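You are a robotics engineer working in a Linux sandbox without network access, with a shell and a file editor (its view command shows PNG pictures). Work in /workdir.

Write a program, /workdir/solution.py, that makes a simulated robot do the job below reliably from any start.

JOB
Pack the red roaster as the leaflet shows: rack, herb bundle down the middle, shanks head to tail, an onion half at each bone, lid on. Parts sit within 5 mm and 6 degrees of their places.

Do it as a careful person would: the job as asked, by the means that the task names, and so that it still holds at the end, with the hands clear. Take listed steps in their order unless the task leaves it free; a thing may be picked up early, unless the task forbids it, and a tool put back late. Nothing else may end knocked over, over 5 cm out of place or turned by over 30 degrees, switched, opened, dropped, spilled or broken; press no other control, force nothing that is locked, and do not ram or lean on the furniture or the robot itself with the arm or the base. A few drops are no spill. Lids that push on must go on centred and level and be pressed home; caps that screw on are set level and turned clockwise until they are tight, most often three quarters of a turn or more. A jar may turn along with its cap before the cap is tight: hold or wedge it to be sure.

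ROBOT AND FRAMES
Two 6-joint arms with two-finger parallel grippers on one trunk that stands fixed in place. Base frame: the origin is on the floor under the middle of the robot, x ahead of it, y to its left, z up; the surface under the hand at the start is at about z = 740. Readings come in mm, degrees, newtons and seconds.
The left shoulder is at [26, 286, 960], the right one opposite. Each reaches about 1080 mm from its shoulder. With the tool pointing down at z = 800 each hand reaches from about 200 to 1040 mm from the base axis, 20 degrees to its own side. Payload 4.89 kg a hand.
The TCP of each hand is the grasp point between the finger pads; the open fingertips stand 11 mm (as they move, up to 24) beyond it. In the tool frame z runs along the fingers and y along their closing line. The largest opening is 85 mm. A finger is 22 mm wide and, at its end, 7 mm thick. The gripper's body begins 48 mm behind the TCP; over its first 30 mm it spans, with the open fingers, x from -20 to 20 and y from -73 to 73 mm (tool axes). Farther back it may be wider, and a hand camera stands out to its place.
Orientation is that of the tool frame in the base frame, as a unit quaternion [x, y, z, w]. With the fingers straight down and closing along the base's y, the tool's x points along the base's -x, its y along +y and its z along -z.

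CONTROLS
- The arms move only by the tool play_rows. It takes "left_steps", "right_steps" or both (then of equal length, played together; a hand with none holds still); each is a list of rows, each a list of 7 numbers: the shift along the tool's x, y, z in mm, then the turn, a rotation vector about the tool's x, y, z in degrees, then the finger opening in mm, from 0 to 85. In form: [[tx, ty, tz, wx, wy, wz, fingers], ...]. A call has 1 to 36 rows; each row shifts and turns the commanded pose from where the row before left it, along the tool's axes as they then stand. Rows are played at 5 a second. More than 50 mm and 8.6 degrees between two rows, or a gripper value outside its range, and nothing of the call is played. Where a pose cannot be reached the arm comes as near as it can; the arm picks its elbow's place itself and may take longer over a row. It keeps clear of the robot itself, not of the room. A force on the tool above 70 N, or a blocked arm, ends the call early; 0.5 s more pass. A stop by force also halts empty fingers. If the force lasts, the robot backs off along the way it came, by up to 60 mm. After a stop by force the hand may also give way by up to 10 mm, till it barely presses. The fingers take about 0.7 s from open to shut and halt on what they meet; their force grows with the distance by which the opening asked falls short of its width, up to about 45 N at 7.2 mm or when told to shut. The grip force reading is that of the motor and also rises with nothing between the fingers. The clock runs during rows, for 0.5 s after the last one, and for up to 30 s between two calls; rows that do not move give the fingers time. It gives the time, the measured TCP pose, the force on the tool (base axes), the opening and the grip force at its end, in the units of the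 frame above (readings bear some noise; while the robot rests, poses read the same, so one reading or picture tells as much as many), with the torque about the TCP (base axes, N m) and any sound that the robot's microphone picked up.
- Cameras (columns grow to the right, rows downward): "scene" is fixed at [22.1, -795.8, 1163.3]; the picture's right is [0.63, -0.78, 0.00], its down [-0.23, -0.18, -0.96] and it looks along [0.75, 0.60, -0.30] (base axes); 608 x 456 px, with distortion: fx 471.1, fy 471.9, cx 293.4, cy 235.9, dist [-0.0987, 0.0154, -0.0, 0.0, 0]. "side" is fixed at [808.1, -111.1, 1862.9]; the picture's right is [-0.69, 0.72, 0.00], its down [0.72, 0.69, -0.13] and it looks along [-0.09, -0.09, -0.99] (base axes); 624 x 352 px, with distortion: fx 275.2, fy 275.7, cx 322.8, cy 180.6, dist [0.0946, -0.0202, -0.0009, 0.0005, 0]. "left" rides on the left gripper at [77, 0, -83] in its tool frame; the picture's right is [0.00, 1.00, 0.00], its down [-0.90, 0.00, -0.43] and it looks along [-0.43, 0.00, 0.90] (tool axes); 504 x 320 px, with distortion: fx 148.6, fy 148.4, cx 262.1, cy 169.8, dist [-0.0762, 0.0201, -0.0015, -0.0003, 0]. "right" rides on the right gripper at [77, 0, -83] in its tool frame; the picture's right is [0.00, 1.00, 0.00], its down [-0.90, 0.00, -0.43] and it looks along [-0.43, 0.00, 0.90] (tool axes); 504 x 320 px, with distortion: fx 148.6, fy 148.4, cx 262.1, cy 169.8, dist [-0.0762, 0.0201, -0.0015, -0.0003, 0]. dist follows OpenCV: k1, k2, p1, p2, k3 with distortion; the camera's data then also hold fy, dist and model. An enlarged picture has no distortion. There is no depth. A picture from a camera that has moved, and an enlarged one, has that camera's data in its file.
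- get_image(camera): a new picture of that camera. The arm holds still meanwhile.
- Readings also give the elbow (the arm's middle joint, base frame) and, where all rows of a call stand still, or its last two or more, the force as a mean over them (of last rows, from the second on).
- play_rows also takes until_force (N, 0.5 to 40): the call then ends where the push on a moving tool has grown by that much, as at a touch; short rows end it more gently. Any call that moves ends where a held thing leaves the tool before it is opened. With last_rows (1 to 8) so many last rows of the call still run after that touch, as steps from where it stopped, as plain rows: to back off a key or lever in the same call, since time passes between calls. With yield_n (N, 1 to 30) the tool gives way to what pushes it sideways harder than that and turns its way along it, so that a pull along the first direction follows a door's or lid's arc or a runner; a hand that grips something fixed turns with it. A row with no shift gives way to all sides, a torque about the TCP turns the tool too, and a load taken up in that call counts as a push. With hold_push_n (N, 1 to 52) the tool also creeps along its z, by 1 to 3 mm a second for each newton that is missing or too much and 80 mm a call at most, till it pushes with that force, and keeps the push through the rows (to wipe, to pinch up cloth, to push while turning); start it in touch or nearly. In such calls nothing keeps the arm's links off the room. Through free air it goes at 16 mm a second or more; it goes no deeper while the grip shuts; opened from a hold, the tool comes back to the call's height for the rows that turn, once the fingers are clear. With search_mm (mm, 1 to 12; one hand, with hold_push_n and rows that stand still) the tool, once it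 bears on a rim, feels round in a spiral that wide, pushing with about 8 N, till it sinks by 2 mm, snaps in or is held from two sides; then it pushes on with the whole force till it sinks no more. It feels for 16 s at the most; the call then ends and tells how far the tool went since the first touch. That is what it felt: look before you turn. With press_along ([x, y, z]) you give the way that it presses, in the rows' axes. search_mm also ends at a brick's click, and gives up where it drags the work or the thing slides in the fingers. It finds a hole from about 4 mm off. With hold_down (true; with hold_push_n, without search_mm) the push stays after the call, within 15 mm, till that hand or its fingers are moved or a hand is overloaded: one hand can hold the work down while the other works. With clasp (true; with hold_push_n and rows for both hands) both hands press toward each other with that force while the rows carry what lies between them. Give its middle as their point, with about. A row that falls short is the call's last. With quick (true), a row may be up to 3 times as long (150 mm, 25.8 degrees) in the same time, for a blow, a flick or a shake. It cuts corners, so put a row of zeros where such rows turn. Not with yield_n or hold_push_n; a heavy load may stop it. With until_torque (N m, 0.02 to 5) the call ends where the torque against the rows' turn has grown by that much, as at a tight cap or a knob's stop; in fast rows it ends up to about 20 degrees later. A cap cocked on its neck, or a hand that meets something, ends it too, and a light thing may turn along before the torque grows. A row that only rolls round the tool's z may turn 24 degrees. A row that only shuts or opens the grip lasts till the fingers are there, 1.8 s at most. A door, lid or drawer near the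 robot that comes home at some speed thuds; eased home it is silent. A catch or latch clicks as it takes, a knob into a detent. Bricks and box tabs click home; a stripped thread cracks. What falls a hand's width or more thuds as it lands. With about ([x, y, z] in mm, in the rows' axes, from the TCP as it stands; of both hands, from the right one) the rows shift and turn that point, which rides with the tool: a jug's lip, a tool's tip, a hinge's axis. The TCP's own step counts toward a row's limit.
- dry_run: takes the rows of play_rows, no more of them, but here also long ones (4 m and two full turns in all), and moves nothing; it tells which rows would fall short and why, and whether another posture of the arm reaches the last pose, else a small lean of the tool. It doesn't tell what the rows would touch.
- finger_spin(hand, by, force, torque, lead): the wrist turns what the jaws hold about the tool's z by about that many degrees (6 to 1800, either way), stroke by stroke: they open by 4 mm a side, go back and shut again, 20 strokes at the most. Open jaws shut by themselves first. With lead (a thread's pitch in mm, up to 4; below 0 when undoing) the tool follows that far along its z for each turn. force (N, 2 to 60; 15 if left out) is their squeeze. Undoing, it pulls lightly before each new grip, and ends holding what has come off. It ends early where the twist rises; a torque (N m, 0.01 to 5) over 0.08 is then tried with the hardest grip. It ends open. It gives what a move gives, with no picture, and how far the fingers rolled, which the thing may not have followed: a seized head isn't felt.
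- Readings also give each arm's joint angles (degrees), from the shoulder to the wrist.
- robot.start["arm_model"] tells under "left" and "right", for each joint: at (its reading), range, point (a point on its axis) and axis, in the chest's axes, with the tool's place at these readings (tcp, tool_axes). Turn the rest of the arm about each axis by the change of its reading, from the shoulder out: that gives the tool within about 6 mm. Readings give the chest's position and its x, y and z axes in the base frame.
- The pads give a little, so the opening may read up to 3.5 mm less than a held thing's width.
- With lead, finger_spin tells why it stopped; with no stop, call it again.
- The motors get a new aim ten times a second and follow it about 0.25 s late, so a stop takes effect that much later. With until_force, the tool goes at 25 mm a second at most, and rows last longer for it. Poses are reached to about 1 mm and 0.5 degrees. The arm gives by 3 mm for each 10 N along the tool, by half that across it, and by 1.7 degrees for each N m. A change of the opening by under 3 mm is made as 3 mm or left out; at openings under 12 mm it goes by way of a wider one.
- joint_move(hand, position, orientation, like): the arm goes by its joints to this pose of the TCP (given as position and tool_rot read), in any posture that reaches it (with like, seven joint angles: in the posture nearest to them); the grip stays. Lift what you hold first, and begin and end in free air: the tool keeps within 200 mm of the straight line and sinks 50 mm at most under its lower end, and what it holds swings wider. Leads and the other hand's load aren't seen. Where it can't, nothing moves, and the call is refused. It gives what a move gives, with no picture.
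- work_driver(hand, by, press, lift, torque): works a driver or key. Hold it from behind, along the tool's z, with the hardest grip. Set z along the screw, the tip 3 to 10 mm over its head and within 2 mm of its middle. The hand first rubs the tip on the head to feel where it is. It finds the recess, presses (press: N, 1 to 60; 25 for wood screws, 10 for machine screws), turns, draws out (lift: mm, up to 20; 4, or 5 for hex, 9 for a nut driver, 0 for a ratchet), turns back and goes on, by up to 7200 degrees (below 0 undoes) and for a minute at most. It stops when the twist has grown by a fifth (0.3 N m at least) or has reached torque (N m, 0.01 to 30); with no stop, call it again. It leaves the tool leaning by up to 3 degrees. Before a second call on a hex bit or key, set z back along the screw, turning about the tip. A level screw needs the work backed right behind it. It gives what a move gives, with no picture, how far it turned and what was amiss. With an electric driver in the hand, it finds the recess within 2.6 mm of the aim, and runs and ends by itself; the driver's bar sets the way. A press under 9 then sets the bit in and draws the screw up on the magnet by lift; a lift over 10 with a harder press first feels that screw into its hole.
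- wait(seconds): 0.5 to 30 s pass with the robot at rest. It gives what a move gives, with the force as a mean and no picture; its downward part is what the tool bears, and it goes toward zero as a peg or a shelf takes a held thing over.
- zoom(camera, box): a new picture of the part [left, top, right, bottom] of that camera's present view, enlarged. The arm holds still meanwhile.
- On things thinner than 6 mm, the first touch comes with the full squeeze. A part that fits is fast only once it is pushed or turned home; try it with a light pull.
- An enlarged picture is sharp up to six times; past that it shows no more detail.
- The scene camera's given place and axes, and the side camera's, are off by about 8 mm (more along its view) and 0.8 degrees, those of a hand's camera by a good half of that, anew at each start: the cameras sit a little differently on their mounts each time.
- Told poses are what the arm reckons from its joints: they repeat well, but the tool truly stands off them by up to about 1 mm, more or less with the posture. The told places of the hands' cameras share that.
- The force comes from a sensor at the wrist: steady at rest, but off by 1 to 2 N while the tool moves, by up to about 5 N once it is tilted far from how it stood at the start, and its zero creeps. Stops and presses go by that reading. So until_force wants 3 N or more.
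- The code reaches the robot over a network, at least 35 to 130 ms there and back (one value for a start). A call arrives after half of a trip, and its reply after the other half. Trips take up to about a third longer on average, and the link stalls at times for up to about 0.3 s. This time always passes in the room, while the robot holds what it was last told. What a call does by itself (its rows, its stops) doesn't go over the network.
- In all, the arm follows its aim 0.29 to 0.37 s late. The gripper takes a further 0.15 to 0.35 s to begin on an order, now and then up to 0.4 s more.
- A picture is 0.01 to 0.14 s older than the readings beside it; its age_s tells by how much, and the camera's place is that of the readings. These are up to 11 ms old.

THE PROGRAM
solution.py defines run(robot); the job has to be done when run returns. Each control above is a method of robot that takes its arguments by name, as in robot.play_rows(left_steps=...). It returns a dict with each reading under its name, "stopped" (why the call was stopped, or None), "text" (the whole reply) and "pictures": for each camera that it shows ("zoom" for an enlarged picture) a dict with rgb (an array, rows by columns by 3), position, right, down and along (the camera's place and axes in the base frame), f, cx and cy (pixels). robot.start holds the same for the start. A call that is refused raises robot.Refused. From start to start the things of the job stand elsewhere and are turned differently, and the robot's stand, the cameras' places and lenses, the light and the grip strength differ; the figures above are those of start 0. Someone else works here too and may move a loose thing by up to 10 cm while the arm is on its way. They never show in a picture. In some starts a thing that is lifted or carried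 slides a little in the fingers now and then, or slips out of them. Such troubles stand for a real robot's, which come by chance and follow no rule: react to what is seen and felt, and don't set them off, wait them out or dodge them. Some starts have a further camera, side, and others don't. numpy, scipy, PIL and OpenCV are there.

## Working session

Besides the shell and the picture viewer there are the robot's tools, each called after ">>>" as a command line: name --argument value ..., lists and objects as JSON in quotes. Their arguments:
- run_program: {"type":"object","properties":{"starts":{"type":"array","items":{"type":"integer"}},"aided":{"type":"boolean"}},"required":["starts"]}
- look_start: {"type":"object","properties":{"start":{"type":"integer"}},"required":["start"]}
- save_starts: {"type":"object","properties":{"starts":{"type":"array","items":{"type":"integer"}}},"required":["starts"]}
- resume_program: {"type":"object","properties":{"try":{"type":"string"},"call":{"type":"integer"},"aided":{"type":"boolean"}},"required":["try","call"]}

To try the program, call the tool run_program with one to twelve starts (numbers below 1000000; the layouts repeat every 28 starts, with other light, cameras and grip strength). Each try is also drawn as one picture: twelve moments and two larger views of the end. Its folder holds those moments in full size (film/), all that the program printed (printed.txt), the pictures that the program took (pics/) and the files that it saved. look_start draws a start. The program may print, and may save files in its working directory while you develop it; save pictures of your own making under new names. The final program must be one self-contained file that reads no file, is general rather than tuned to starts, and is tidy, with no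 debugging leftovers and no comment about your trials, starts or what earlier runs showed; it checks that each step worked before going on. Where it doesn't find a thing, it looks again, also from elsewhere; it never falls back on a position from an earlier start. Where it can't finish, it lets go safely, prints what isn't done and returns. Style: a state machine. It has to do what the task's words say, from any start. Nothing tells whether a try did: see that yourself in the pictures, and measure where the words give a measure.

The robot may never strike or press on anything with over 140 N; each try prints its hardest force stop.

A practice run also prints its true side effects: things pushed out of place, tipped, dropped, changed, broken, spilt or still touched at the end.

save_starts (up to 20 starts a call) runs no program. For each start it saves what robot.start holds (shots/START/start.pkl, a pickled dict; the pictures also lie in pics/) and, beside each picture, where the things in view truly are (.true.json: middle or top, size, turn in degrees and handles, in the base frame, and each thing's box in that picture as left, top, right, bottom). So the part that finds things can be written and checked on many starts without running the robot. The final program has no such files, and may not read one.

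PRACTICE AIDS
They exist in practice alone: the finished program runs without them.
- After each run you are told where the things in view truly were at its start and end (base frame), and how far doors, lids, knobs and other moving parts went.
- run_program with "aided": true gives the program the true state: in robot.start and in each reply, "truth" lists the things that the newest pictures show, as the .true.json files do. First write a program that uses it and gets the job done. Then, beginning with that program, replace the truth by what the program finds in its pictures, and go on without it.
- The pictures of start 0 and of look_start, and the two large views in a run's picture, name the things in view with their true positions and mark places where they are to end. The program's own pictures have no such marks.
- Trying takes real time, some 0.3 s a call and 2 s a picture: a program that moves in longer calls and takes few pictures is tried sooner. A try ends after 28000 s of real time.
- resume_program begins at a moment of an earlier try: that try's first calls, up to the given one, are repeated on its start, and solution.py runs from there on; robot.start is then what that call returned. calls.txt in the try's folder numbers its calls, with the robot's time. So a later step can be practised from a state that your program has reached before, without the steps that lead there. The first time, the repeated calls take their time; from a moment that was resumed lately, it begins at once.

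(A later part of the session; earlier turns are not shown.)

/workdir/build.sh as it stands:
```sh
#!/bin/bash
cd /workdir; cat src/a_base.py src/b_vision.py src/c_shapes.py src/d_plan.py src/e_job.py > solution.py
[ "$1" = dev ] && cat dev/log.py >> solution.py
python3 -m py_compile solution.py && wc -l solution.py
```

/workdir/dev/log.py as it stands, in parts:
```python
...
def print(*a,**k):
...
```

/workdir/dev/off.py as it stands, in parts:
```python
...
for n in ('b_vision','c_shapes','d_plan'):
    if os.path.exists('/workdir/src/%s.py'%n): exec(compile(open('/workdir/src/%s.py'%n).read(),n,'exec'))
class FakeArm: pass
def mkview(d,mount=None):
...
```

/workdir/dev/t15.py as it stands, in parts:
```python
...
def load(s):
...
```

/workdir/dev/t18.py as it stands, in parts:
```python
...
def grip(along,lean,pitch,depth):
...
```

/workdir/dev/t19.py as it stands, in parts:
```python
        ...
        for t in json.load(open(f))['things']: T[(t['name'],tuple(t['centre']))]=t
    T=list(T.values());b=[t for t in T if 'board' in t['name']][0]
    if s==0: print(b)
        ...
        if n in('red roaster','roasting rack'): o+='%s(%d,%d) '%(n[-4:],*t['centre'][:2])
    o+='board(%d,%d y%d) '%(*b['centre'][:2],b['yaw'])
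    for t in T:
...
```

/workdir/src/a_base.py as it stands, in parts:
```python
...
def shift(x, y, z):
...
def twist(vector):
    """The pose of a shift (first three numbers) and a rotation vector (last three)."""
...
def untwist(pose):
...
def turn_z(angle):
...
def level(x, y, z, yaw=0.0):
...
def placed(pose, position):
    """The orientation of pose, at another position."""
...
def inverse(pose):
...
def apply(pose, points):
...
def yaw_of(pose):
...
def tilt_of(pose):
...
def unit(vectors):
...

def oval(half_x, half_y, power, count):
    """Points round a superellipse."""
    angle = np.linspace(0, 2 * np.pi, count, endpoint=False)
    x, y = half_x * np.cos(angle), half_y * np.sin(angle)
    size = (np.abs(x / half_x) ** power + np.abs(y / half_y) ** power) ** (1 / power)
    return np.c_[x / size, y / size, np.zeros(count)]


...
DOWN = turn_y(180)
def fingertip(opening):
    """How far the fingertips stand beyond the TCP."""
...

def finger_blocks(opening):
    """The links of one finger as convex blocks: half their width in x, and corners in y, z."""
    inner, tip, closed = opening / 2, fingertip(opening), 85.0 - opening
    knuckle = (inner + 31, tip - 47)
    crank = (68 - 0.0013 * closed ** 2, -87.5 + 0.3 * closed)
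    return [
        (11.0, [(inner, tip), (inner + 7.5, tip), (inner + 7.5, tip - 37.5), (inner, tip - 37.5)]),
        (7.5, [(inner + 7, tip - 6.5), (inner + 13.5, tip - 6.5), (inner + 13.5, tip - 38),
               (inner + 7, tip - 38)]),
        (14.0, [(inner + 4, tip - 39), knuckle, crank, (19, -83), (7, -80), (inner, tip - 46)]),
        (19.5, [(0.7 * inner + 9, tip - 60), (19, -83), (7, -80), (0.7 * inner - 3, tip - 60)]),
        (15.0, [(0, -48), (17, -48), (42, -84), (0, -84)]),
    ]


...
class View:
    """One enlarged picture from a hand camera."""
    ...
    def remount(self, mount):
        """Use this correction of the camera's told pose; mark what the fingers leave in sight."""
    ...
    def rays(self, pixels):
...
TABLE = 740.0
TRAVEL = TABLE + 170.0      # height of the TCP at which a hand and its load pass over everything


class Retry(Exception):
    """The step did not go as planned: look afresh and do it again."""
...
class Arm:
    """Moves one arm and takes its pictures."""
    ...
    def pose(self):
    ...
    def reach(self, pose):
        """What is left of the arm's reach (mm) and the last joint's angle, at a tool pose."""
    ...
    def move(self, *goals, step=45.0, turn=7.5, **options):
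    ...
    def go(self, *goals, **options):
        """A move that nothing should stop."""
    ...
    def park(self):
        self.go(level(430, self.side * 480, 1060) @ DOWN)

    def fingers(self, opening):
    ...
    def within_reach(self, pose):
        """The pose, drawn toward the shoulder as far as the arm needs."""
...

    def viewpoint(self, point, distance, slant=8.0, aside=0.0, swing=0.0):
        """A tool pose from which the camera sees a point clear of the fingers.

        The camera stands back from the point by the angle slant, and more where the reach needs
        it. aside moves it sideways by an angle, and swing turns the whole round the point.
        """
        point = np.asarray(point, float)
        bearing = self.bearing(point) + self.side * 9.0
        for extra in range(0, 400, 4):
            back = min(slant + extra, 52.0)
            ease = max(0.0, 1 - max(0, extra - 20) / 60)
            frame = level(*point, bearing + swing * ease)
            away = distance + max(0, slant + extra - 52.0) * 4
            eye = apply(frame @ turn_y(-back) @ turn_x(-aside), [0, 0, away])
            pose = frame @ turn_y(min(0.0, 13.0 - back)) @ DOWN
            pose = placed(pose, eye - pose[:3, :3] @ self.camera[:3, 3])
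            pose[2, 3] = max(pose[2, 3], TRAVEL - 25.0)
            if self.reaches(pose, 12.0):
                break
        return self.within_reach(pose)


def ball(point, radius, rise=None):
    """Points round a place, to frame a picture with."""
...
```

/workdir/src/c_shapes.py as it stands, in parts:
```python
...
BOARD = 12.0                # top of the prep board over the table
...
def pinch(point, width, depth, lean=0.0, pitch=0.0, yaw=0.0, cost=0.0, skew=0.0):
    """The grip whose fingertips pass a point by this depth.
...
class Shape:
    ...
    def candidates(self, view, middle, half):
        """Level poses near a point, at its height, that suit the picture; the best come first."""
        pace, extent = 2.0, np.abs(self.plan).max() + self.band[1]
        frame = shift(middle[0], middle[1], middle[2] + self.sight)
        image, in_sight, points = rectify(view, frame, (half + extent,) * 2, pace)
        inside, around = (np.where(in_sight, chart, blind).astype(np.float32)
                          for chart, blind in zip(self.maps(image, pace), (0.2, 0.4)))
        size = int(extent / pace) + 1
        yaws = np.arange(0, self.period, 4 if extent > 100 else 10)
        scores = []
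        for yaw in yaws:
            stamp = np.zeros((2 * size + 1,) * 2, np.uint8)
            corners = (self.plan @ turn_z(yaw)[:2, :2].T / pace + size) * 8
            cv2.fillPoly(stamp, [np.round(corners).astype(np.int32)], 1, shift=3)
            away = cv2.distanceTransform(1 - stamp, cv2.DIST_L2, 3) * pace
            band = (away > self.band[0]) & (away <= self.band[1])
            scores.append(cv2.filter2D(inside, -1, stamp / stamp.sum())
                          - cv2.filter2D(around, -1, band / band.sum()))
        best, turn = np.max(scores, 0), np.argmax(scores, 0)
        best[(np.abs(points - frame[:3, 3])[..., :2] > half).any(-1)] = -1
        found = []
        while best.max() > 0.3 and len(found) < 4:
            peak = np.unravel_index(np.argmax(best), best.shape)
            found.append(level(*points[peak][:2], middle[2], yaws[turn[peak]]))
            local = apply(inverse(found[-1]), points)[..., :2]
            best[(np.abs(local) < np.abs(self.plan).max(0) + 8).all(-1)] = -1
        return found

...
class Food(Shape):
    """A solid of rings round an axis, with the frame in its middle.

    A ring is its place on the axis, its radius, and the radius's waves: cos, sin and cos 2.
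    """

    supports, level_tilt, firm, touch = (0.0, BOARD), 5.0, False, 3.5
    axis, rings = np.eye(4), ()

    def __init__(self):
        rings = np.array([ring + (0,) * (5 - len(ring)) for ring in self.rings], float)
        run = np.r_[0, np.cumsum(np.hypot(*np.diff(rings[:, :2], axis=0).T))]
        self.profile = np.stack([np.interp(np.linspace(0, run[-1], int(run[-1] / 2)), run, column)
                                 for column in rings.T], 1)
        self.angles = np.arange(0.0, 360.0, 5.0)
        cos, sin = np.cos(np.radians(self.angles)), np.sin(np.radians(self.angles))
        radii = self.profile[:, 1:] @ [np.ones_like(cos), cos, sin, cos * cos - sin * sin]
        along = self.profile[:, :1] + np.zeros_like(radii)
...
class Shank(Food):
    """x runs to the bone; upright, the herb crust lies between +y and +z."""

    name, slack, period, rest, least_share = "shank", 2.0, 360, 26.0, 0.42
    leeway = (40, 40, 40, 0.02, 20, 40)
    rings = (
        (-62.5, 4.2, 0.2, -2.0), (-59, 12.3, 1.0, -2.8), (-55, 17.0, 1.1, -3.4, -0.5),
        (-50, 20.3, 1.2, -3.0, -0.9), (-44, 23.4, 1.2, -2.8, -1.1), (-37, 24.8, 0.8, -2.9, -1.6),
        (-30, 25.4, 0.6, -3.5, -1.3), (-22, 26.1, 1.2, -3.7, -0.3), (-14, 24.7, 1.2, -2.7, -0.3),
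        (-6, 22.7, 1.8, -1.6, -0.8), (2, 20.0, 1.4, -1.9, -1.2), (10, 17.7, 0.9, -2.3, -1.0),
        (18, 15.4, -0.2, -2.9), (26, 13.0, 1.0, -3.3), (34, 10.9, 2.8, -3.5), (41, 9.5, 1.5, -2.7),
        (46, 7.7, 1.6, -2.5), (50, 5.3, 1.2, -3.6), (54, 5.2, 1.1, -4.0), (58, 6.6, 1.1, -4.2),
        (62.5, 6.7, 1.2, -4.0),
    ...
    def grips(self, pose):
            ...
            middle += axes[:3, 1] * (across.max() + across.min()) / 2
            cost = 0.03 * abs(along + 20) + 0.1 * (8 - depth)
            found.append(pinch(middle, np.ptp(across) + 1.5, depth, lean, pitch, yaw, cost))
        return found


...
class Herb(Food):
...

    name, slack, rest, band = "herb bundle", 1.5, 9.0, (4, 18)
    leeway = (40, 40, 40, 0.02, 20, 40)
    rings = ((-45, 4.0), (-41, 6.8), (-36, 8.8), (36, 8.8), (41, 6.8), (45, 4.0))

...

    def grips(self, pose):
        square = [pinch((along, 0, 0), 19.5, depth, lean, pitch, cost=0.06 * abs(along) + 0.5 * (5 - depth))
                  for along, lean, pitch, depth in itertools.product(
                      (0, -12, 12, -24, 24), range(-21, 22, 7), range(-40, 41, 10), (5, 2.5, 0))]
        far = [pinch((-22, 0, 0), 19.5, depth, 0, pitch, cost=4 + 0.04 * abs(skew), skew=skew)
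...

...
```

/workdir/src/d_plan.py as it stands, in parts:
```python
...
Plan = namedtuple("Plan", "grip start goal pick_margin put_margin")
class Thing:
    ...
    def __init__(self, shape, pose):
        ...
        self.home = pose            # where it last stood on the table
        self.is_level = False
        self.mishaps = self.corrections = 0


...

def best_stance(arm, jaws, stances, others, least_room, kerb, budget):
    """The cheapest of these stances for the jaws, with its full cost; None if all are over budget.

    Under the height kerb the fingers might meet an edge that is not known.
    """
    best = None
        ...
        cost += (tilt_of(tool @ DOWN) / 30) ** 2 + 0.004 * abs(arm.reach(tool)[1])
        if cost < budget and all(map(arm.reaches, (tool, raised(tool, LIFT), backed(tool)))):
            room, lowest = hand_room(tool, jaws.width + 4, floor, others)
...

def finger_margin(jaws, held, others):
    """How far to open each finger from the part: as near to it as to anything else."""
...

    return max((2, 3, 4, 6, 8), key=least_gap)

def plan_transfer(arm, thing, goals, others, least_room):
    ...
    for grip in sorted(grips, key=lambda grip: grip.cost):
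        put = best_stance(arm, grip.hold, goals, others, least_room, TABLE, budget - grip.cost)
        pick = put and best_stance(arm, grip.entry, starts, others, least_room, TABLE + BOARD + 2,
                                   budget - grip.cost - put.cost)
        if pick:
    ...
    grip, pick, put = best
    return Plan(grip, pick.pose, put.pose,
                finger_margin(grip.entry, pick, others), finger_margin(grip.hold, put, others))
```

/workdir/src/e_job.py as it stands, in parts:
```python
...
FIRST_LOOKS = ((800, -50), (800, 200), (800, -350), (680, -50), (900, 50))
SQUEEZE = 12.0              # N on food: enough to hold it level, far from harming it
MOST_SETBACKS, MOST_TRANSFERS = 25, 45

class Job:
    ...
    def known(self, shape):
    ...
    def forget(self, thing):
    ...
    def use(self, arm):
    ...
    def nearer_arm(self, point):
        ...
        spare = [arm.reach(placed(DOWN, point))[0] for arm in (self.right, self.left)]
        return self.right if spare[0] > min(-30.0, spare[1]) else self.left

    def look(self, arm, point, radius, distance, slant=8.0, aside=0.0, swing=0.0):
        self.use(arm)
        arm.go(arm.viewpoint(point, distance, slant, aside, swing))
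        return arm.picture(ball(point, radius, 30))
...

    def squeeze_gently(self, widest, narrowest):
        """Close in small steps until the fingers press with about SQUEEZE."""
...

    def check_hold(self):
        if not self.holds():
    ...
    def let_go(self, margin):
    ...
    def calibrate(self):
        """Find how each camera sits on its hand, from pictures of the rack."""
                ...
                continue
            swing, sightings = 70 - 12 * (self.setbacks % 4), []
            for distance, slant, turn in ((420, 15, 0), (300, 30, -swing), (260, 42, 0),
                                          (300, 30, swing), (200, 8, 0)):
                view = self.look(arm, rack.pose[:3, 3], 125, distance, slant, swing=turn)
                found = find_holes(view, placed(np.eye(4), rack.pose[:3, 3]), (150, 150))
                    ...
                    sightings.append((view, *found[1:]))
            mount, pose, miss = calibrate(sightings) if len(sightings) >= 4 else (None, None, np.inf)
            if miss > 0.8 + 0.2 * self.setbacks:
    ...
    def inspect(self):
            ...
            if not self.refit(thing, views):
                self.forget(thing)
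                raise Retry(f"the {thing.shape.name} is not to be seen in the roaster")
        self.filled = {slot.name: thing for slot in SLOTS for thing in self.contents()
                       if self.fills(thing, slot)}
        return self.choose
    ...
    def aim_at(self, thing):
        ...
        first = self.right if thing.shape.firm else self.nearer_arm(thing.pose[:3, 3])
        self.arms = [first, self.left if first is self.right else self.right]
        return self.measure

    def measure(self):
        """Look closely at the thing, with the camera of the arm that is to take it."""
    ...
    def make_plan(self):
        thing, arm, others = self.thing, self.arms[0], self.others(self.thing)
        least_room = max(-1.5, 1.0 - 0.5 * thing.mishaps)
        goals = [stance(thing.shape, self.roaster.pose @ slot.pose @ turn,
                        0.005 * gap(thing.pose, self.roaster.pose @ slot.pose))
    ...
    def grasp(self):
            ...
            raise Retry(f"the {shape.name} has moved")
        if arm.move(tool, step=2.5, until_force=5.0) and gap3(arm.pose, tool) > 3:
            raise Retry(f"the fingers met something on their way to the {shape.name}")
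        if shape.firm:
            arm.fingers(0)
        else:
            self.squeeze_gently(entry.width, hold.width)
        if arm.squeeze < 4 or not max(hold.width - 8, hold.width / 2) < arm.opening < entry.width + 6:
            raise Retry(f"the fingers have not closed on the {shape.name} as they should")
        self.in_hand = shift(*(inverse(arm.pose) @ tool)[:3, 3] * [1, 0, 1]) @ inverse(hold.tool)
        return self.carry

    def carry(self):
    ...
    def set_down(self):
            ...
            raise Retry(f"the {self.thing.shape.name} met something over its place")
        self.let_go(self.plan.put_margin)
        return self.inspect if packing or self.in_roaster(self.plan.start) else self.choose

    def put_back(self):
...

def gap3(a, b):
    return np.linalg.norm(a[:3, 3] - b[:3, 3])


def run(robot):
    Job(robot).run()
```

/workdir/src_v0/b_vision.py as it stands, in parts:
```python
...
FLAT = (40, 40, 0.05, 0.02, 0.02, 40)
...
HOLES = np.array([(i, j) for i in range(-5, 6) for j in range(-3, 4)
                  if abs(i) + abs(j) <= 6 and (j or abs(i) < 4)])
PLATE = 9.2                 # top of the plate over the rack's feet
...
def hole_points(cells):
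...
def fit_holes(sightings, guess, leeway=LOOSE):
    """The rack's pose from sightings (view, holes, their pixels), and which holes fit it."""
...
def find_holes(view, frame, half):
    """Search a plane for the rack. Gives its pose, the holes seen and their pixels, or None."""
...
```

```bash
cd /workdir && python3 - <<'E'
import re
s=open('dev/t19.py').read()
s=s.replace("b=[t for t in T if 'board' in t['name']][0]","b=[t for t in T if t['size'][2]<14 and t['size'][1]>300 and abs(t['centre'][2]-746)<2][0]")
s=s.replace("o+='board(%d,%d y%d) '%(*b['centre'][:2],b['yaw'])","o+='%s(%d,%d y%d) %s'%(b['name'],*b['centre'][:2],b['yaw'],b['size'] if b['size'][:2]!=[150,340] else '')")
open('dev/t19.py','w').write(s)
E
python3 dev/t19.py
```

```text
{'name': 'white prep board', 'centre': [815.0, 61.0, 746.0], 'size': [150.0, 340.0, 12.0], 'yaw': -91.0, 'tilt': 0, 'foot_top_z': [740.0, 752.0], 'box': [312, 208, 397, 298]}
 0 ster(752,-324) rack(750,-125) white prep board(815,61 y-91)  onion(-85,18 y-97 foot739 t26)
 1 ster(720,-330) rack(751,-132) white prep board(745,49 y-87) 
 2 ster(718,-278) rack(669,-90) white prep board(746,100 y-88)  lamb(-133,-56 y-117 foot718 t81)Traceback (most recent call last):
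  File "/workdir/dev/t19.py", line 7, in <module>
    T=list(T.values());b=[t for t in T if t['size'][2]<14 and t['size'][1]>300 and abs(t['centre'][2]-746)<2][0]
                         ~~~~~~~~~~~~~~~~~~~~~~~~~~~~~~~~~~~~~~~~~~~~~~~~~~~~~~~~~~~~~~~~~~~~~~~~~~~~~~~~~~~~^^^
IndexError: list index out of range
```

```bash
cd /workdir && ls shots | tr '\n' ' '; python3 - <<'E'
s=open('dev/t19.py').read()
s=s.replace("b=[t for t in T if t['size'][2]<14 and t['size'][1]>300 and abs(t['centre'][2]-746)<2][0]","b=[t for t in T if 'board' in t['name']]\n    if not b: print(s,'no board',[t['name'] for t in T]);continue\n    b=b[0]")
open('dev/t19.py','w').write(s)
E
python3 dev/t19.py
```

```text
0 1 10 11 12 13 14 15 16 17 18 19 2 20 21 22 23 24 25 26 27 3 4 5 6 7 8 9 {'name': 'white prep board', 'centre': [815.0, 61.0, 746.0], 'size': [150.0, 340.0, 12.0], 'yaw': -91.0, 'tilt': 0, 'foot_top_z': [740.0, 752.0], 'box': [312, 208, 397, 298]}
 0 ster(752,-324) rack(750,-125) white prep board(815,61 y-91)  onion(-85,18 y-97 foot739 t26)
 1 ster(720,-330) rack(751,-132) white prep board(745,49 y-87) 
 2 ster(718,-278) rack(669,-90) white prep board(746,100 y-88)  lamb(-133,-56 y-117 foot718 t81)
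3 no board ['red roaster', 'roasting rack', 'seared lamb shank', 'red onion half', 'seared lamb shank', 'red onion half', 'herb bundle', 'red roaster lid']
4 no board ['red roaster', 'roasting rack', 'seared lamb shank', 'red onion half', 'seared lamb shank', 'red onion half', 'herb bundle', 'red roaster lid']
 5 ster(788,-135) rack(724,67) white prep board(785,255 y-89)  onion(98,102 y-12 foot738 t17) herb(71,197 y110 foot740 t0)
 6 ster(790,-216) rack(785,-25) white prep board(787,148 y-91)  lamb(123,-180 y-12 foot723 t15)
 7 ster(857,-174) rack(885,25) white prep board(904,202 y-92) 
 8 ster(753,-274) rack(805,-65) white prep board(785,103 y-90)  lamb(-118,-132 y83 foot722 t110)
 9 ster(754,-318) rack(783,-128) white prep board(788,56 y-90) 
10 no board ['red roaster', 'roasting rack', 'seared lamb shank', 'red onion half', 'seared lamb shank', 'red onion half', 'herb bundle', 'red roaster lid']
11 ster(838,-180) rack(816,18) white prep board(820,197 y-89) 
12 ster(791,-268) rack(817,-73) white prep board(797,106 y-89)  lamb(127,-174 y1 foot739 t1)
13 ster(791,-161) rack(765,21) white prep board(777,205 y-92) 
14 ster(825,-187) rack(792,23) white prep board(823,210 y-92)  herb(-20,209 y-2 foot740 t0)
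15 no board ['red roaster', 'roasting rack', 'seared lamb shank', 'red onion half', 'seared lamb shank', 'red onion half', 'herb bundle', 'red roaster lid']
16 ster(839,-310) rack(835,-125) white prep board(847,42 y-90)  lamb(114,-200 y16 foot717 t81)
17 ster(821,-163) rack(822,25) white prep board(835,211 y-89) 
18 ster(773,-315) rack(761,-123) white prep board(782,57 y-88) 
19 ster(804,-219) rack(853,-22) white prep board(852,154 y-88)  lamb(118,-187 y-8 foot734 t5)
20 no board ['red roaster', 'roasting rack', 'seared lamb shank', 'red onion half', 'seared lamb shank', 'red onion half', 'herb bundle', 'red roaster lid']
21 ster(761,-120) rack(760,67) white prep board(736,256 y-92)  lamb(-100,-177 y-42 foot718 t103) herb(18,195 y13 foot735 t60)
22 ster(852,-262) rack(835,-75) white prep board(835,103 y-90) 
23 ster(778,-228) rack(777,-37) white prep board(816,146 y-89) 
24 ster(756,-221) rack(785,-25) white prep board(785,153 y-90) 
25 ster(857,-127) rack(831,60) white prep board(834,250 y-87)  herb(26,187 y58 foot737 t15)
26 ster(829,-225) rack(863,-27) white prep board(875,158 y-89) 
27 ster(747,-276) rack(673,-81) white prep board(740,92 y-90) 
```

```bash
cd /workdir && grep -n -B16 "have not closed" runs/016_start77/log.txt | cut -c1-200 | head -40; grep -n "calib\|mount" runs/016_start81/log.txt runs/016_start76/log.txt runs/016_start30/log.txt | cut -c1-200
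```

```text
470-CHOOSE t=787 call 387 pic 120 shank right
471-MEASURE t=787 call 387 pic 120 shank right
472-   refit shank True NOTLEVEL (562.2,362.6,762.1 y-133.5 p11.4 r96.8)  ERR(-0.8,0.6,1.1 y0.5 t103) share 0.80 free (562.2,362.6,762.1 y-133.5 p11.4 r96.8)
473-MAKE_PLAN t=793 call 391 pic 122 shank right
474-   plan hold (-8.0,18.0,1.5 y180.0 p0.0 r75.8) w52.0 goal (690.7,68.3,768.4 y150.0 p-0.0 r40.8) margins 8 8 room 12.0/7.8
475-GRASP t=793 call 391 pic 122 shank right
476-    #393 r 24 rows ask 68.0 -> [488.6, 413.1, 904.5] F [0.4, -0.7, -0.6] w 68.0 f 0.1 
477-   fit1 shank pic 122 share 0.87 delta [ 0.3 -0.3  0.3  0.  -0.   0.4]  ERR(-1.1,0.6,0.7 y0.5 t103) guess  ERR(-0.8,0.6,1.1 y0.5 t103)
478-    #395 r 36 rows ask 68.0 -> [491.1, 411.7, 901.4] F [-0.1, -0.8, -0.6] w 68.0 f 0.1 
479-    #396 r 25 rows ask 68.0 -> [491.1, 411.7, 901.4] F [-0.1, -0.6, -0.8] w 68.0 f 0.1 
480-    #397 r 3 rows ask 53.0 -> [491.1, 411.7, 901.4] F [0.2, -0.8, -0.8] w 52.7 f 0.1 
481-    #398 r 3 rows ask 50.0 -> [491.1, 411.7, 901.4] F [0.1, -0.6, -0.5] w 50.0 f 0.0 
482-    #399 r 3 rows ask 47.0 -> [491.1, 411.7, 901.4] F [0.1, -0.8, -0.8] w 46.8 f 0.1 
483-    #400 r 3 rows ask 44.0 -> [491.1, 411.7, 901.4] F [0.2, -0.6, -0.8] w 44.1 f 0.1 
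484-    #401 r 3 rows ask 41.0 -> [491.1, 411.7, 901.4] F [0.2, -0.7, -0.9] w 40.7 f 0.2 
485-    #402 r 3 rows ask 38.0 -> [491.1, 411.7, 901.4] F [-0.1, -0.7, -0.9] w 37.6 f 0.1 
486:Setback: the fingers have not closed on the shank as they should
--
504-CHOOSE t=825 call 406 pic 125 shank right
505-MEASURE t=825 call 406 pic 125 shank right
506-   refit shank True NOTLEVEL (562.3,362.6,762.2 y-133.5 p11.2 r94.8)  ERR(-0.7,0.6,1.2 y0.5 t103) share 0.81 free (562.3,362.6,762.2 y-133.5 p11.2 r94.8)
507-MAKE_PLAN t=830 call 410 pic 127 shank right
508-   plan hold (5.0,18.0,3.1 y180.0 p0.0 r73.8) w47.4 goal (690.7,68.3,768.5 y150.0 p-0.0 r38.8) margins 8 8 room 12.0/12.0
509-GRASP t=830 call 410 pic 127 shank right
510-    #412 r 24 rows ask 63.4 -> [488.9, 413.7, 904.2] F [0.6, -0.5, -0.7] w 64.0 f 0.1 
511-   fit1 shank pic 127 share 0.87 delta [ 0.4 -0.1  0.3  0.  -0.   0.1]  ERR(-1.2,0.5,1.0 y0.5 t103) guess  ERR(-0.7,0.6,1.2 y0.5 t103)
512-    #414 r 36 rows ask 63.4 -> [494.5, 408.7, 892.8] F [0.4, -0.8, -0.7] w 63.6 f 0.1 
513-    #415 r 25 rows ask 63.4 -> [494.5, 408.7, 892.8] F [0.5, -0.9, -0.6] w 63.6 f 0.1 
514-    #416 r 3 rows ask 48.4 -> [494.5, 408.7, 892.8] F [0.5, -0.5, -0.7] w 48.7 f 0.1 
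515-    #417 r 3 rows ask 45.4 -> [494.5, 408.7, 892.8] F [0.4, -0.8, -0.7] w 45.6 f 0.0 
516-    #418 r 3 rows ask 42.4 -> [494.5, 408.7, 892.8] F [0.5, -0.8, -0.5] w 42.8 f 0.0 
517-    #419 r 3 rows ask 39.4 -> [494.5, 408.7, 892.8] F [0.5, -0.7, -0.8] w 39.7 f 0.0 
518-    #420 r 3 rows ask 36.4 -> [494.5, 408.7, 892.8] F [0.3, -0.7, -0.7] w 36.8 f 0.1 
519-    #421 r 3 rows ask 33.4 -> [494.5, 408.8, 892.8] F [0.5, -0.6, -0.6] w 33.6 f 0.0 
520:Setback: the fingers have not closed on the shank as they should
--
538-CHOOSE t=864 call 426 pic 130 shank right
539-MEASURE t=864 call 426 pic 130 shank right
540-   refit shank True NOTLEVEL (562.2,362.2,761.7 y-133.5 p11.3 r96.8)  ERR(-0.8,0.2,0.7 y0.5 t103) share 0.80 free (562.2,362.2,761.7 y-133.5 p11.3 r96.8)
541-MAKE_PLAN t=870 call 430 pic 132 shank right
runs/016_start81/log.txt:3:   calib 5 miss 0.31 (831.4,62.1,749.3 y-0.8 p-0.0 r0.0)  ERR(0.4,2.1,0.1 y-0.8 t0)
runs/016_start81/log.txt:4:   calib 5 miss 0.16 (830.1,59.1,749.5 y-0.2 p-0.0 r0.0)  ERR(-0.9,-0.9,0.3 y-0.2 t0)
runs/016_start81/log.txt:5:   mount right [3.96, -0.54, 5.85, -0.35, -0.04, 0.27]
runs/016_start81/log.txt:6:   mount left [0.62, 1.26, 0.75, 0.34, 0.32, -0.21]
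runs/016_start76/log.txt:3:   calib 5 miss 0.26 (885.1,25.5,750.0 y-0.1 p-0.0 r0.0)  ERR(0.1,0.5,0.8 y-0.1 t0)
runs/016_start76/log.txt:4:   calib 5 miss 0.31 (885.7,24.1,748.6 y-0.2 p-0.0 r0.0)  ERR(0.7,-0.9,-0.6 y-0.2 t0)
runs/016_start76/log.txt:5:   mount right [4.6, 0.74, -9.41, 0.18, -0.47, -0.05]
runs/016_start76/log.txt:6:   mount left [0.82, 0.37, -1.8, 0.27, -0.31, 0.14]
runs/016_start30/log.txt:3:   calib 5 miss 0.18 (669.0,-90.0,750.2 y0.5 p-0.0 r0.0)  ERR(0.0,0.0,1.0 y-0.5 t0)
runs/016_start30/log.txt:4:   calib 5 miss 0.14 (670.8,-88.2,748.9 y0.7 p-0.0 r0.0)  ERR(1.8,1.8,-0.3 y-0.3 t0)
runs/016_start30/log.txt:5:   mount right [-1.53, 1.29, 2.12, -0.17, -0.25, 0.08]
runs/016_start30/log.txt:6:   mount left [2.08, -1.27, -4.79, -0.12, -0.24, 0.05]
```

```bash
cd /workdir && cp -r src src_v1 && python3 - <<'E'
import re
def sub(f,a,b,n=1):
    s=open(f).read();assert s.count(a)==n,(f,a,s.count(a));open(f,'w').write(s.replace(a,b))
A,B,C,D,E=['src/%s.py'%n for n in('a_base','b_vision','c_shapes','d_plan','e_job')]
# base
sub(A,'''def oval(half_x''','''def miss_of(a, b):
    """How far apart two poses are in space."""
    return float(np.linalg.norm(a[:3, 3] - b[:3, 3]))


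def oval(half_x''')
sub(A,'''def finger_blocks(opening):''','''def fingertips(tool, opening):
    """The middles of both fingertips, for a tool pose."""
    return apply(tool, [(0, side * (opening / 2 + 4), fingertip(opening)) for side in (1, -1)])


def finger_blocks(opening):''')
sub(A,'''        self.go(level(430, self.side * 480, 1060) @ DOWN)''','''        self.go(shift(*PARKED[self.name]) @ DOWN)''')
sub(A,'''TRAVEL = TABLE + 170.0      # height of the TCP at which a hand and its load pass over everything
''','''TRAVEL = TABLE + 170.0      # height of the TCP at which a hand and its load pass over everything
PARKED = {"left": (340, 680, 1060), "right": (430, -480, 1060)}
''')
sub(A,'''    def viewpoint(self, point, distance, slant=8.0, aside=0.0, swing=0.0):
        """A tool pose from which the camera sees a point clear of the fingers.

        The camera stands back from the point by the angle slant, and more where the reach needs
        it. aside moves it sideways by an angle, and swing turns the whole round the point.
        """
        point = np.asarray(point, float)
        bearing = self.bearing(point) + self.side * 9.0
        for extra in range(0, 400, 4):
            back = min(slant + extra, 52.0)
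            ease = max(0.0, 1 - max(0, extra - 20) / 60)
            frame = level(*point, bearing + swing * ease)
            away''','''    def viewpoint(self, point, distance, slant=8.0, aside=0.0, spin=0.0):
        """A tool pose from which the camera sees a point clear of the fingers.

        The camera stands back from the point by the angle slant, and more where the reach needs
        it. aside moves it sideways by an angle, and spin turns it round the tool's axis.
        """
        point = np.asarray(point, float)
        frame = level(*point, self.bearing(point) + self.side * 9.0)
        for extra in range(0, 400, 4):
            back = min(slant + extra, 52.0)
            away''')
sub(A,'''        return self.within_reach(pose)


def ball''','''        return self.within_reach(pose) @ turn_z(spin)


def ball''')
# shapes
sub(C,'''    supports, level_tilt, firm, touch = (0.0, BOARD), 5.0, False, 3.5
    axis''','''    supports, level_tilt, firm, touch = (0.0, BOARD), 5.0, False, 3.5
    bite = 6.5              # how far under its width the fingers are sent
    squeeze = 12.0          # N that hold it well and do it no harm
    axis''')
sub(C,'''    name, slack, period, rest, least_share = "shank", 2.0, 360, 26.0, 0.42
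''','''    name, slack, period, rest, least_share, squeeze = "shank", 2.0, 360, 26.0, 0.42, 19.0
''')
sub(C,'''        found = []
        for along, lean, pitch, depth, yaw in itertools.product(
                (-22, -8, 5, 15), np.arange(-28, 29, 7), (0, -12, 12, -25, 25), (4, 8), (0, 180)):''','''        """By the thick end, or by the taper where the fingers need room: that is less sure."""
        found = []
        for along, lean, pitch, depth, yaw in itertools.product(
                (-24, -14, 4, 7, 10, 13), np.linspace(-25, 25, 9), (0, -12, 12, -25, 25), (4, 8),
                (0, 180)):''')
sub(C,'''            cost = 0.03 * abs(along + 20) + 0.1 * (8 - depth)
            found.append(pinch(middle, np.ptp(across) + 1.5, depth, lean, pitch, yaw, cost))''','''            width = np.ptp(across) + np.interp(along, (0, 13), (1.0, 3.0))
            cost = 0.1 * max(0, along + 10) + 0.1 * (8 - depth)
            found.append(pinch(middle, width, depth, lean, pitch, yaw, cost))''')
sub(C,'''    name, slack, rest, band = "herb bundle", 1.5, 9.0, (4, 18)
''','''    name, slack, rest, band, bite, squeeze = "herb bundle", 1.5, 9.0, (4, 18), 5.0, 8.0
''')
sub(C,'''        square = [pinch((along, 0, 0), 19.5, depth, lean, pitch, cost=0.06 * abs(along) + 0.5 * (5 - depth))
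''','''        square = [pinch((along, 0, 0), 19.5, depth, lean, pitch,
                        cost=0.06 * abs(along) + 0.5 * (5 - depth) + (lean / 14) ** 2)
''')
# plan
sub(D,'''        self.is_level = False
        self.mishaps = self.corrections = 0
''','''        self.is_level = self.is_staged = False
        self.bumps = []             # where fingertips were stopped on their way to it
        self.mishaps = self.corrections = 0
''')
sub(D,'''def best_stance(arm, jaws, stances, others, least_room, kerb, budget):
    """The cheapest of these stances for the jaws, with its full cost; None if all are over budget.

    Under the height kerb the fingers might meet an edge that is not known.
    """''','''def best_stance(arm, jaws, stances, others, least_room, budget, kerb=TABLE, bumps=()):
    """The cheapest of these stances for the jaws, with its full cost; None if all are over budget.

    Under the height kerb, and near the bumps, the fingers might meet something that is not known.
    """''')
sub(D,'''        if cost < budget and all(''','''        for bump, tip in itertools.product(bumps, fingertips(tool, jaws.width)):
            cost += 1.5 / (1 + (np.hypot(*(bump - tip)[:2]) / 10) ** 2)
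        if cost < budget and all(''')
sub(D,'''def finger_margin(jaws, held, others):''','''def finger_margin(jaws, held, others, widest=8):''')
sub(D,'''    return max((2, 3, 4, 6, 8), key=least_gap)''','''    return max((margin for margin in (2, 3, 4, 6, 8) if margin <= widest), key=least_gap)''')
sub(D,'''        put = best_stance(arm, grip.hold, goals, others, least_room, TABLE, budget - grip.cost)
        pick = put and best_stance(arm, grip.entry, starts, others, least_room, TABLE + BOARD + 2,
                                   budget - grip.cost - put.cost)''','''        put = best_stance(arm, grip.hold, goals, others, least_room, budget - grip.cost)
        pick = put and best_stance(arm, grip.entry, starts, others, least_room,
                                   budget - grip.cost - put.cost, TABLE + BOARD + 2, thing.bumps)''')
sub(D,'''    return Plan(grip, pick.pose, put.pose,
                finger_margin(grip.entry, pick, others), finger_margin(grip.hold, put, others))''','''    widest = (8, 3, 2, 4)[len(thing.bumps) // 2 % 4]
    return Plan(grip, pick.pose, put.pose, finger_margin(grip.entry, pick, others, widest),
                finger_margin(grip.hold, put, others))''')
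# job
sub(E,'''SQUEEZE = 12.0              # N on food: enough to hold it level, far from harming it
MOST_SETBACKS, MOST_TRANSFERS = 25, 45''','''NARROWEST = 12.2            # on their way to a narrower opening the fingers would let go
MOST_SETBACKS, MOST_TRANSFERS = 50, 90''')
sub(E,'''        return self.right if spare[0] > min(-30.0, spare[1]) else self.left

    def look(self, arm, point, radius, distance, slant=8.0, aside=0.0, swing=0.0):
        self.use(arm)
        arm.go(arm.viewpoint(point, distance, slant, aside, swing))''','''        return self.right if spare[0] > min(-30.0, spare[1]) and point[1] < 330 else self.left

    def look(self, arm, point, radius, distance, slant=8.0, aside=0.0, spin=0.0):
        self.use(arm)
        arm.go(arm.viewpoint(point, distance, slant, aside, spin))''')
s=open(E).read()
a=s.index('    def squeeze_gently');b=s.index('    def check_hold')
s=s[:a]+'''    def close_on_food(self, width):
        """Send the fingers well inside a width: at a mere touch they may shut with full force."""
        arm, bite = self.arm, self.thing.shape.bite
        arm.fingers(width - bite)
        if arm.squeeze < 1 and arm.asked - bite > NARROWEST:
            arm.fingers(arm.asked - bite)

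    def holds(self):
        """Whether the thing is in the hand. A slack grip on food is taken up in small steps."""
        arm, shape = self.arm, self.thing.shape
        for _ in range(0 if shape.firm else 4):
            lack = shape.squeeze - arm.squeeze
            if lack < 2.5 or arm.squeeze < 1 or arm.asked <= NARROWEST:
                break
            arm.fingers(max(NARROWEST, arm.asked - min(lack / 3.5, 2.5)))
        return arm.squeeze > 2.5 and arm.opening > 0.5 * self.plan.grip.hold.width

'''+s[b:]
open(E,'w').write(s)
sub(E,'''            swing, sightings = 70 - 12 * (self.setbacks % 4), []
            for distance, slant, turn in ((420, 15, 0), (300, 30, -swing), (260, 42, 0),
                                          (300, 30, swing), (200, 8, 0)):
                view = self.look(arm, rack.pose[:3, 3], 125, distance, slant, swing=turn)''','''            turn, sightings = 100 - 12 * (self.setbacks % 4), []
            for distance, slant, aside, spin in ((420, 15, 0, 0), (320, 15, 0, -turn), (240, 15, -25, 0),
                                                 (260, 42, 0, 0), (240, 15, 25, 0), (320, 15, 0, turn)):
                view = self.look(arm, rack.pose[:3, 3], 125, distance, slant, aside, spin)''')
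sub(E,"if len(sightings) >= 4 else","if len(sightings) >= 5 else")
sub(E,'''        self.arms = [first, self.left if first is self.right else self.right]
''','''        self.arms = [first, self.left if first is self.right else self.right]
        if len(thing.bumps) // 8 % 2:
            self.arms.reverse()
''')
sub(E,'''        least_room = max(-1.5, 1.0 - 0.5 * thing.mishaps)
''','''        least_room = max(-2.0, 1.0 - 0.5 * thing.mishaps - 2.0 * thing.is_staged)
''')
sub(E,'''        if arm.move(tool, step=2.5, until_force=5.0) and gap3(arm.pose, tool) > 3:
            raise Retry(f"the fingers met something on their way to the {shape.name}")
        if shape.firm:
            arm.fingers(0)
        else:
            self.squeeze_gently(entry.width, hold.width)
        if arm.squeeze < 4 or not max(hold.width - 8, hold.width / 2) < arm.opening < entry.width + 6:
''','''        arm.move(tool, step=2.5, until_force=5.0)
        if miss_of(arm.pose, tool) > 3:
            thing.bumps.extend(fingertips(arm.pose, arm.opening))
            raise Retry(f"the fingers did not get to the {shape.name}")
        if shape.firm:
            arm.fingers(0)
        else:
            self.close_on_food(hold.width)
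        if not self.holds() or not hold.width - 9 < arm.opening < entry.width + 6:
            thing.bumps.extend(fingertips(arm.pose, arm.opening))
''')
sub(E,'''        self.forget(thing)
        self.things.append(thing)
''','''        self.forget(thing)
        self.things.append(thing)
        thing.bumps = []
''')
sub(E,'''        self.let_go(self.plan.put_margin)
''','''        self.let_go(self.plan.put_margin)
        self.thing.is_staged = not packing
''')
sub(E,'''def gap3(a, b):
    return np.linalg.norm(a[:3, 3] - b[:3, 3])


''','')
E
./build.sh dev; cat > dev/t20.py <<'E'
exec(open('/workdir/dev/off.py').read())
class Rb: pass
rb=Rb();rb.start=pickle.load(open('/workdir/shots/0/start.pkl','rb'))
R=Arm(rb,'right');rng=np.random.default_rng(0)
class V:
    project=View.project;rays=View.rays;on_plane=View.on_plane;mm_per_pixel=View.mm_per_pixel
def mk(tool,mount,noise=1):
    v=V();v.focal=500;v.centre=np.array([250,160.]);v.told=tool@R.camera
    v.true=tool@twist(rng.normal(size=6)*[.35,.35,.35,.06,.06,.06]*noise)@R.camera@mount;v.pose=v.told;v.eye=v.pose[:3,3];return v
SETS={'new':((420,15,0,0),(320,15,0,-100),(240,15,-25,0),(260,42,0,0),(240,15,25,0),(320,15,0,100)),
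 'b':((420,15,0,0),(320,15,0,-100),(260,42,0,0),(200,8,0,0),(320,15,0,100)),
 'c':((420,15,0,0),(320,15,0,-140),(240,15,-25,-50),(260,42,0,0),(240,15,25,50),(320,15,0,140)),
 'd':((420,15,0,0),(320,15,0,-140),(240,15,-25,0),(260,42,0,0),(240,15,25,0),(320,15,0,140)),
 'e':((420,15,0,0),(320,15,0,-130),(240,15,-30,0),(260,42,0,0),(200,8,0,0),(240,15,30,0),(320,15,0,130)),
 }
for rack in((670,-90),(780,-30),(885,25),(831,60)):
  P=level(*rack,TABLE+PLATE);pts=hole_points(HOLES)
  for n,S in SETS.items():
    poses=[R.viewpoint(P[:3,3],*s) for s in S];errs=[]
    for i in range(40):
        m=twist(rng.normal(size=6)*[3,3,5,.3,.3,.3]);sg=[]
        for t in poses:
            v=mk(t,m);sg.append((v,pts,v.project(apply(P,pts),v.true)+rng.normal(size=(len(pts),2))*0.3))
        est=calibrate(sg)[0]
        q=np.array([rack[0]-20,rack[1]-200,800.]);e=[]
        vs=[]
        for a in(-20,20):
            v=mk(R.viewpoint(q,260,8,a),m,0);px=v.project(q,v.true);v.pose=v.told@est;v.eye=v.pose[:3,3];vs.append((v.eye,unit(v.rays(px))))
        A=sum(np.eye(3)-np.outer(d,d) for _,d in vs);b=sum((np.eye(3)-np.outer(d,d))@o for o,d in vs)
        errs.append(np.linalg.solve(A,b)-q)
    print(rack,n,np.std(errs,0),[int(R.reach(p)[1]) for p in poses],[int(tilt_of(p@DOWN)) for p in poses])
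E
python3 dev/t20.py
```

```text
1707 solution.py
(670, -90) new [0.28 0.25 0.95] [2, 102, 10, 2, -6, -97] [1, 1, 1, 29, 1, 1]
(670, -90) b [0.3  0.36 0.89] [2, 102, 2, 2, -97] [1, 1, 29, 0, 1]
(670, -90) c [0.25 0.26 0.9 ] [2, 142, 60, 2, -56, -137] [1, 1, 1, 29, 1, 1]
(670, -90) d [0.27 0.22 0.85] [2, 142, 10, 2, -6, -137] [1, 1, 1, 29, 1, 1]
(670, -90) e [0.22 0.14 0.94] [2, 132, 11, 2, 2, -7, -127] [1, 2, 1, 29, 0, 1, 2]
(780, -30) new [0.3  0.21 0.92] [0, 100, 7, 0, -6, -99] [1, 1, 1, 29, 1, 1]
(780, -30) b [0.32 0.36 0.85] [0, 100, 0, 0, -99] [1, 1, 29, 0, 1]
(780, -30) c [0.26 0.28 0.9 ] [0, 140, 57, 0, -56, -139] [1, 1, 1, 29, 1, 1]
(780, -30) d [0.21 0.23 0.91] [0, 140, 7, 0, -6, -139] [1, 1, 1, 29, 1, 1]
(780, -30) e [0.17 0.18 0.91] [0, 130, 8, 0, 0, -7, -129] [1, 2, 1, 29, 0, 1, 2]
(885, 25) new [0.31 0.27 1.11] [0, 99, 5, 0, -7, -100] [10, 10, 10, 29, 14, 10]
(885, 25) b [0.32 0.29 1.15] [0, 99, 0, 0, -100] [10, 10, 29, 14, 10]
(885, 25) c [0.33 0.27 0.95] [0, 139, 55, 0, -57, -140] [10, 10, 10, 29, 14, 10]
(885, 25) d [0.24 0.22 1.21] [0, 139, 5, 0, -7, -140] [10, 10, 10, 29, 14, 10]
(885, 25) e [0.22 0.23 0.79] [0, 129, 6, 0, 0, -8, -130] [10, 10, 10, 29, 14, 18, 10]
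(831, 60) new [0.27 0.23 1.04] [0, 99, 6, 0, -7, -100] [6, 6, 6, 29, 10, 6]
(831, 60) b [0.21 0.34 0.8 ] [0, 99, 0, 0, -100] [6, 6, 29, 7, 6]
(831, 60) c [0.27 0.25 1.  ] [0, 139, 56, 0, -57, -140] [6, 6, 6, 29, 10, 6]
(831, 60) d [0.25 0.28 0.69] [0, 139, 6, 0, -7, -140] [6, 6, 6, 29, 10, 6]
(831, 60) e [0.23 0.26 0.72] [0, 129, 7, 0, 0, -8, -130] [6, 6, 6, 29, 7, 14, 6]
```

```bash
cd /workdir && cat > dev/t21.py <<'E'
exec(open('/workdir/dev/off.py').read())
for run in sys.argv[1:]:
  D=pickle.load(open(f'/workdir/runs/{run}/data.pkl','rb'))
  for arm in('right','left'):
    vs=[mkview(d) for d in D if d['label']=='calibrate' and d['arm']==arm]
    t=[x for v in vs for x in v.truth if 'rack' in x['name']][0]
    P=level(*t['centre'][:2],t['foot_top_z'][0]+PLATE,t['yaw']+90)
    sg=[]
    for v in vs:
        f=find_holes(v,placed(np.eye(4),P[:3,3]),(150,150))
        if f: sg.append((v,*f[1:]))
    m,p,miss=calibrate(sg);print(run,arm,untwist(m),untwist(inverse(P)@p),t['tilt'],t['foot_top_z'])
    for v,pts,px in sg:
        v.remount(m);q,good=fit_holes([(v,pts,px)],p)
        print('   ',len(pts),'tool',v.tool[:3,3].round(0),'yaw %.0f tilt %.0f'%(yaw_of(v.tool@DOWN),tilt_of(v.tool@DOWN)),'free',untwist(inverse(p)@q),'flat',untwist(inverse(p)@fit_holes([(v,pts,px)],p,FLAT)[0])[[0,1,5]])
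E
python3 dev/t21.py 016_start81 016_start76 016_start61
```

```text
016_start81 right [ 3.97 -0.53  5.84 -0.35 -0.03  0.26] [ 0.36  2.15  0.15  0.    0.   -0.76] 0 [740.0, 802.0]
    61 tool [ 783.   34. 1071.] yaw 22 tilt 6 free [-0.04  0.    0.24  0.    0.04  0.02] flat [0.03 0.04 0.02]
    58 tool [774. 115. 943.] yaw -47 tilt 25 free [ 0.25 -0.3  -0.71  0.34  0.21 -0.05] flat [-0.11  0.06 -0.06]
    58 tool [767.  30. 908.] yaw 23 tilt 29 free [-0.02 -0.04  0.34  0.12  0.09  0.01] flat [ 0.23  0.08 -0.03]
    58 tool [831.   4. 951.] yaw 93 tilt 17 free [-0.04 -0.54  0.79  0.13 -0.14 -0.01] flat [-0.04 -0.1   0.03]
    61 tool [846.  63. 885.] yaw 23 tilt 7 free [-0.03 -0.01 -0.01 -0.04  0.08  0.02] flat [-0.05 -0.01  0.02]
016_start81 left [ 0.62  1.26  0.74  0.34  0.32 -0.21] [-0.91 -0.91  0.3   0.    0.   -0.17] 0 [740.0, 802.0]
    61 tool [ 804.   70. 1072.] yaw -16 tilt 1 free [ 0.02 -0.04 -0.21 -0.    0.   -0.01] flat [-0.03 -0.03 -0.01]
    59 tool [830. 114. 954.] yaw -86 tilt 17 free [ 0.1   0.11  0.13 -0.01  0.02  0.02] flat [0.11 0.04 0.03]
    59 tool [767.  81. 907.] yaw -16 tilt 29 free [-0.07 -0.12  0.12 -0.04  0.06 -0.02] flat [ 0.02 -0.15 -0.  ]
    58 tool [799.  21. 953.] yaw 54 tilt 17 free [ 0.04  0.14 -0.07 -0.14  0.06 -0.02] flat [ 0.02  0.11 -0.01]
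    61 tool [865.  54. 884.] yaw -16 tilt 0 free [-0.07  0.05  0.02 -0.06  0.03 -0.01] flat [-0.08  0.05 -0.01]
016_start76 right [ 4.6   0.74 -9.41  0.18 -0.47 -0.06] [ 0.11  0.53  0.78  0.    0.   -0.13] 0 [740.0, 802.0]
    61 tool [ 822.    2. 1067.] yaw 19 tilt 10 free [-0.03  0.1  -0.1  -0.04 -0.05  0.01] flat [-0.07  0.09  0.02]
    55 tool [783. 120. 932.] yaw -42 tilt 39 free [ 0.01 -0.09  0.02  0.04  0.01 -0.  ] flat [ 0.03 -0.11 -0.01]
    59 tool [829.   4. 907.] yaw 19 tilt 29 free [ 0.25 -0.06  0.05 -0.05 -0.03 -0.04] flat [ 0.29 -0.05 -0.02]
    58 tool [891. -38. 947.] yaw 89 tilt 21 free [ 0.08 -0.14  0.09 -0.03 -0.11 -0.  ] flat [ 0.09 -0.08  0.04]
    61 tool [892.  27. 884.] yaw 19 tilt 15 free [-0.13  0.13 -0.16 -0.09  0.04 -0.01] flat [-0.2   0.11  0.  ]
016_start76 left [ 0.82  0.37 -1.8   0.27 -0.31  0.14] [ 0.71 -0.91 -0.6   0.    0.   -0.19] 0 [740.0, 802.0]
    61 tool [ 834.   41. 1071.] yaw -17 tilt 6 free [ 0.03  0.01 -0.01  0.01  0.12  0.01] flat [0.02 0.01 0.02]
    59 tool [883.  80. 952.] yaw -87 tilt 17 free [-0.    0.09  0.32  0.07  0.04 -0.  ] flat [ 0.01 -0.08  0.01]
    59 tool [820.  45. 907.] yaw -16 tilt 29 free [-0.24  0.15 -0.1   0.04  0.1  -0.01] flat [-0.33  0.18 -0.01]
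    53 tool [797. -76. 922.] yaw 48 tilt 39 free [ 0.01 -0.08  0.12  0.01  0.05  0.01] flat [ 0.1   0.03 -0.01]
    61 tool [893.  23. 885.] yaw -17 tilt 11 free [ 0.09 -0.04  0.15 -0.04  0.19 -0.04] flat [ 0.12 -0.06 -0.02]
016_start61 right [-0.2   2.09  2.94 -0.35  0.5   0.06] [ -0.11   0.91   0.07   0.     0.   179.35] 0 [740.0, 802.0]
    61 tool [ 694.   47. 1073.] yaw 27 tilt 2 free [-0.1  -0.09  0.22  0.03 -0.02 -0.01] flat [-0.04 -0.07 -0.02]
    59 tool [682.  97. 952.] yaw -43 tilt 17 free [ 0.11  0.07  0.11 -0.02 -0.11  0.05] flat [0.16 0.02 0.03]
    58 tool [660.  30. 907.] yaw 27 tilt 29 free [ 0.06 -0.02 -0.23  0.04  0.05  0.05] flat [-0.13 -0.08  0.04]
    58 tool [727.   9. 952.] yaw 97 tilt 17 free [ 0.04  0.22 -0.06 -0.03  0.18  0.03] flat [ 0.02  0.18 -0.03]
    61 tool [764.  82. 885.] yaw 27 tilt 0 free [-0.02 -0.04  0.   -0.03  0.09 -0.  ] flat [-0.04 -0.04 -0.  ]
016_start61 left [-3.14  2.97 -7.87  0.17  0.45 -0.28] [  1.08  -0.42  -0.39   0.     0.   179.45] 0 [740.0, 802.0]
    61 tool [ 698.   76. 1074.] yaw -19 tilt 2 free [ 0.02  0.06  0.21  0.01  0.03 -0.  ] flat [ 0.06  0.03 -0.  ]
    59 tool [721. 117. 952.] yaw -89 tilt 17 free [-0.16  0.08  0.29  0.1  -0.03 -0.02] flat [-0.17 -0.07 -0.03]
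    59 tool [662.  87. 909.] yaw -19 tilt 29 free [-0.15  0.31  0.25  0.05  0.11  0.05] flat [0.02 0.23 0.06]
    58 tool [692.  27. 952.] yaw 51 tilt 17 free [-0.04 -0.2   0.03 -0.13  0.14 -0.  ] flat [-0.04 -0.2  -0.02]
    61 tool [770.  49. 885.] yaw -19 tilt 0 free [ 0.07 -0.02 -0.02 -0.02  0.04 -0.02] flat [ 0.07 -0.02 -0.01]
```

```bash
cd /workdir && sed -e "s#exec(open('/workdir/dev/off.py').read())#exec(open('/workdir/dev/off.py').read().replace('/src/','/src_v1/'))#" dev/t20.py | python3 -c "
import sys,re
s=sys.stdin.read()
a=s.index('SETS={');b=s.index('for rack in')
s=s[:a]+'SETS={\"old\":((420,15,0,0),(300,30,0,-70),(260,42,0,0),(300,30,0,70),(200,8,0,0))}\n'+s[b:]
exec(s)"
```

```text
(670, -90) old [0.3  0.34 0.63] [2, -77, 2, 82, 2] [1, 17, 29, 17, 0]
(780, -30) old [0.31 0.31 0.69] [0, -77, 0, 78, 0] [1, 17, 29, 17, 0]
(885, 25) old [0.45 0.34 0.89] [0, -76, 0, 77, 0] [10, 39, 29, 21, 14]
(831, 60) old [0.35 0.36 0.85] [0, -82, 0, 76, 0] [6, 29, 29, 17, 7]
```

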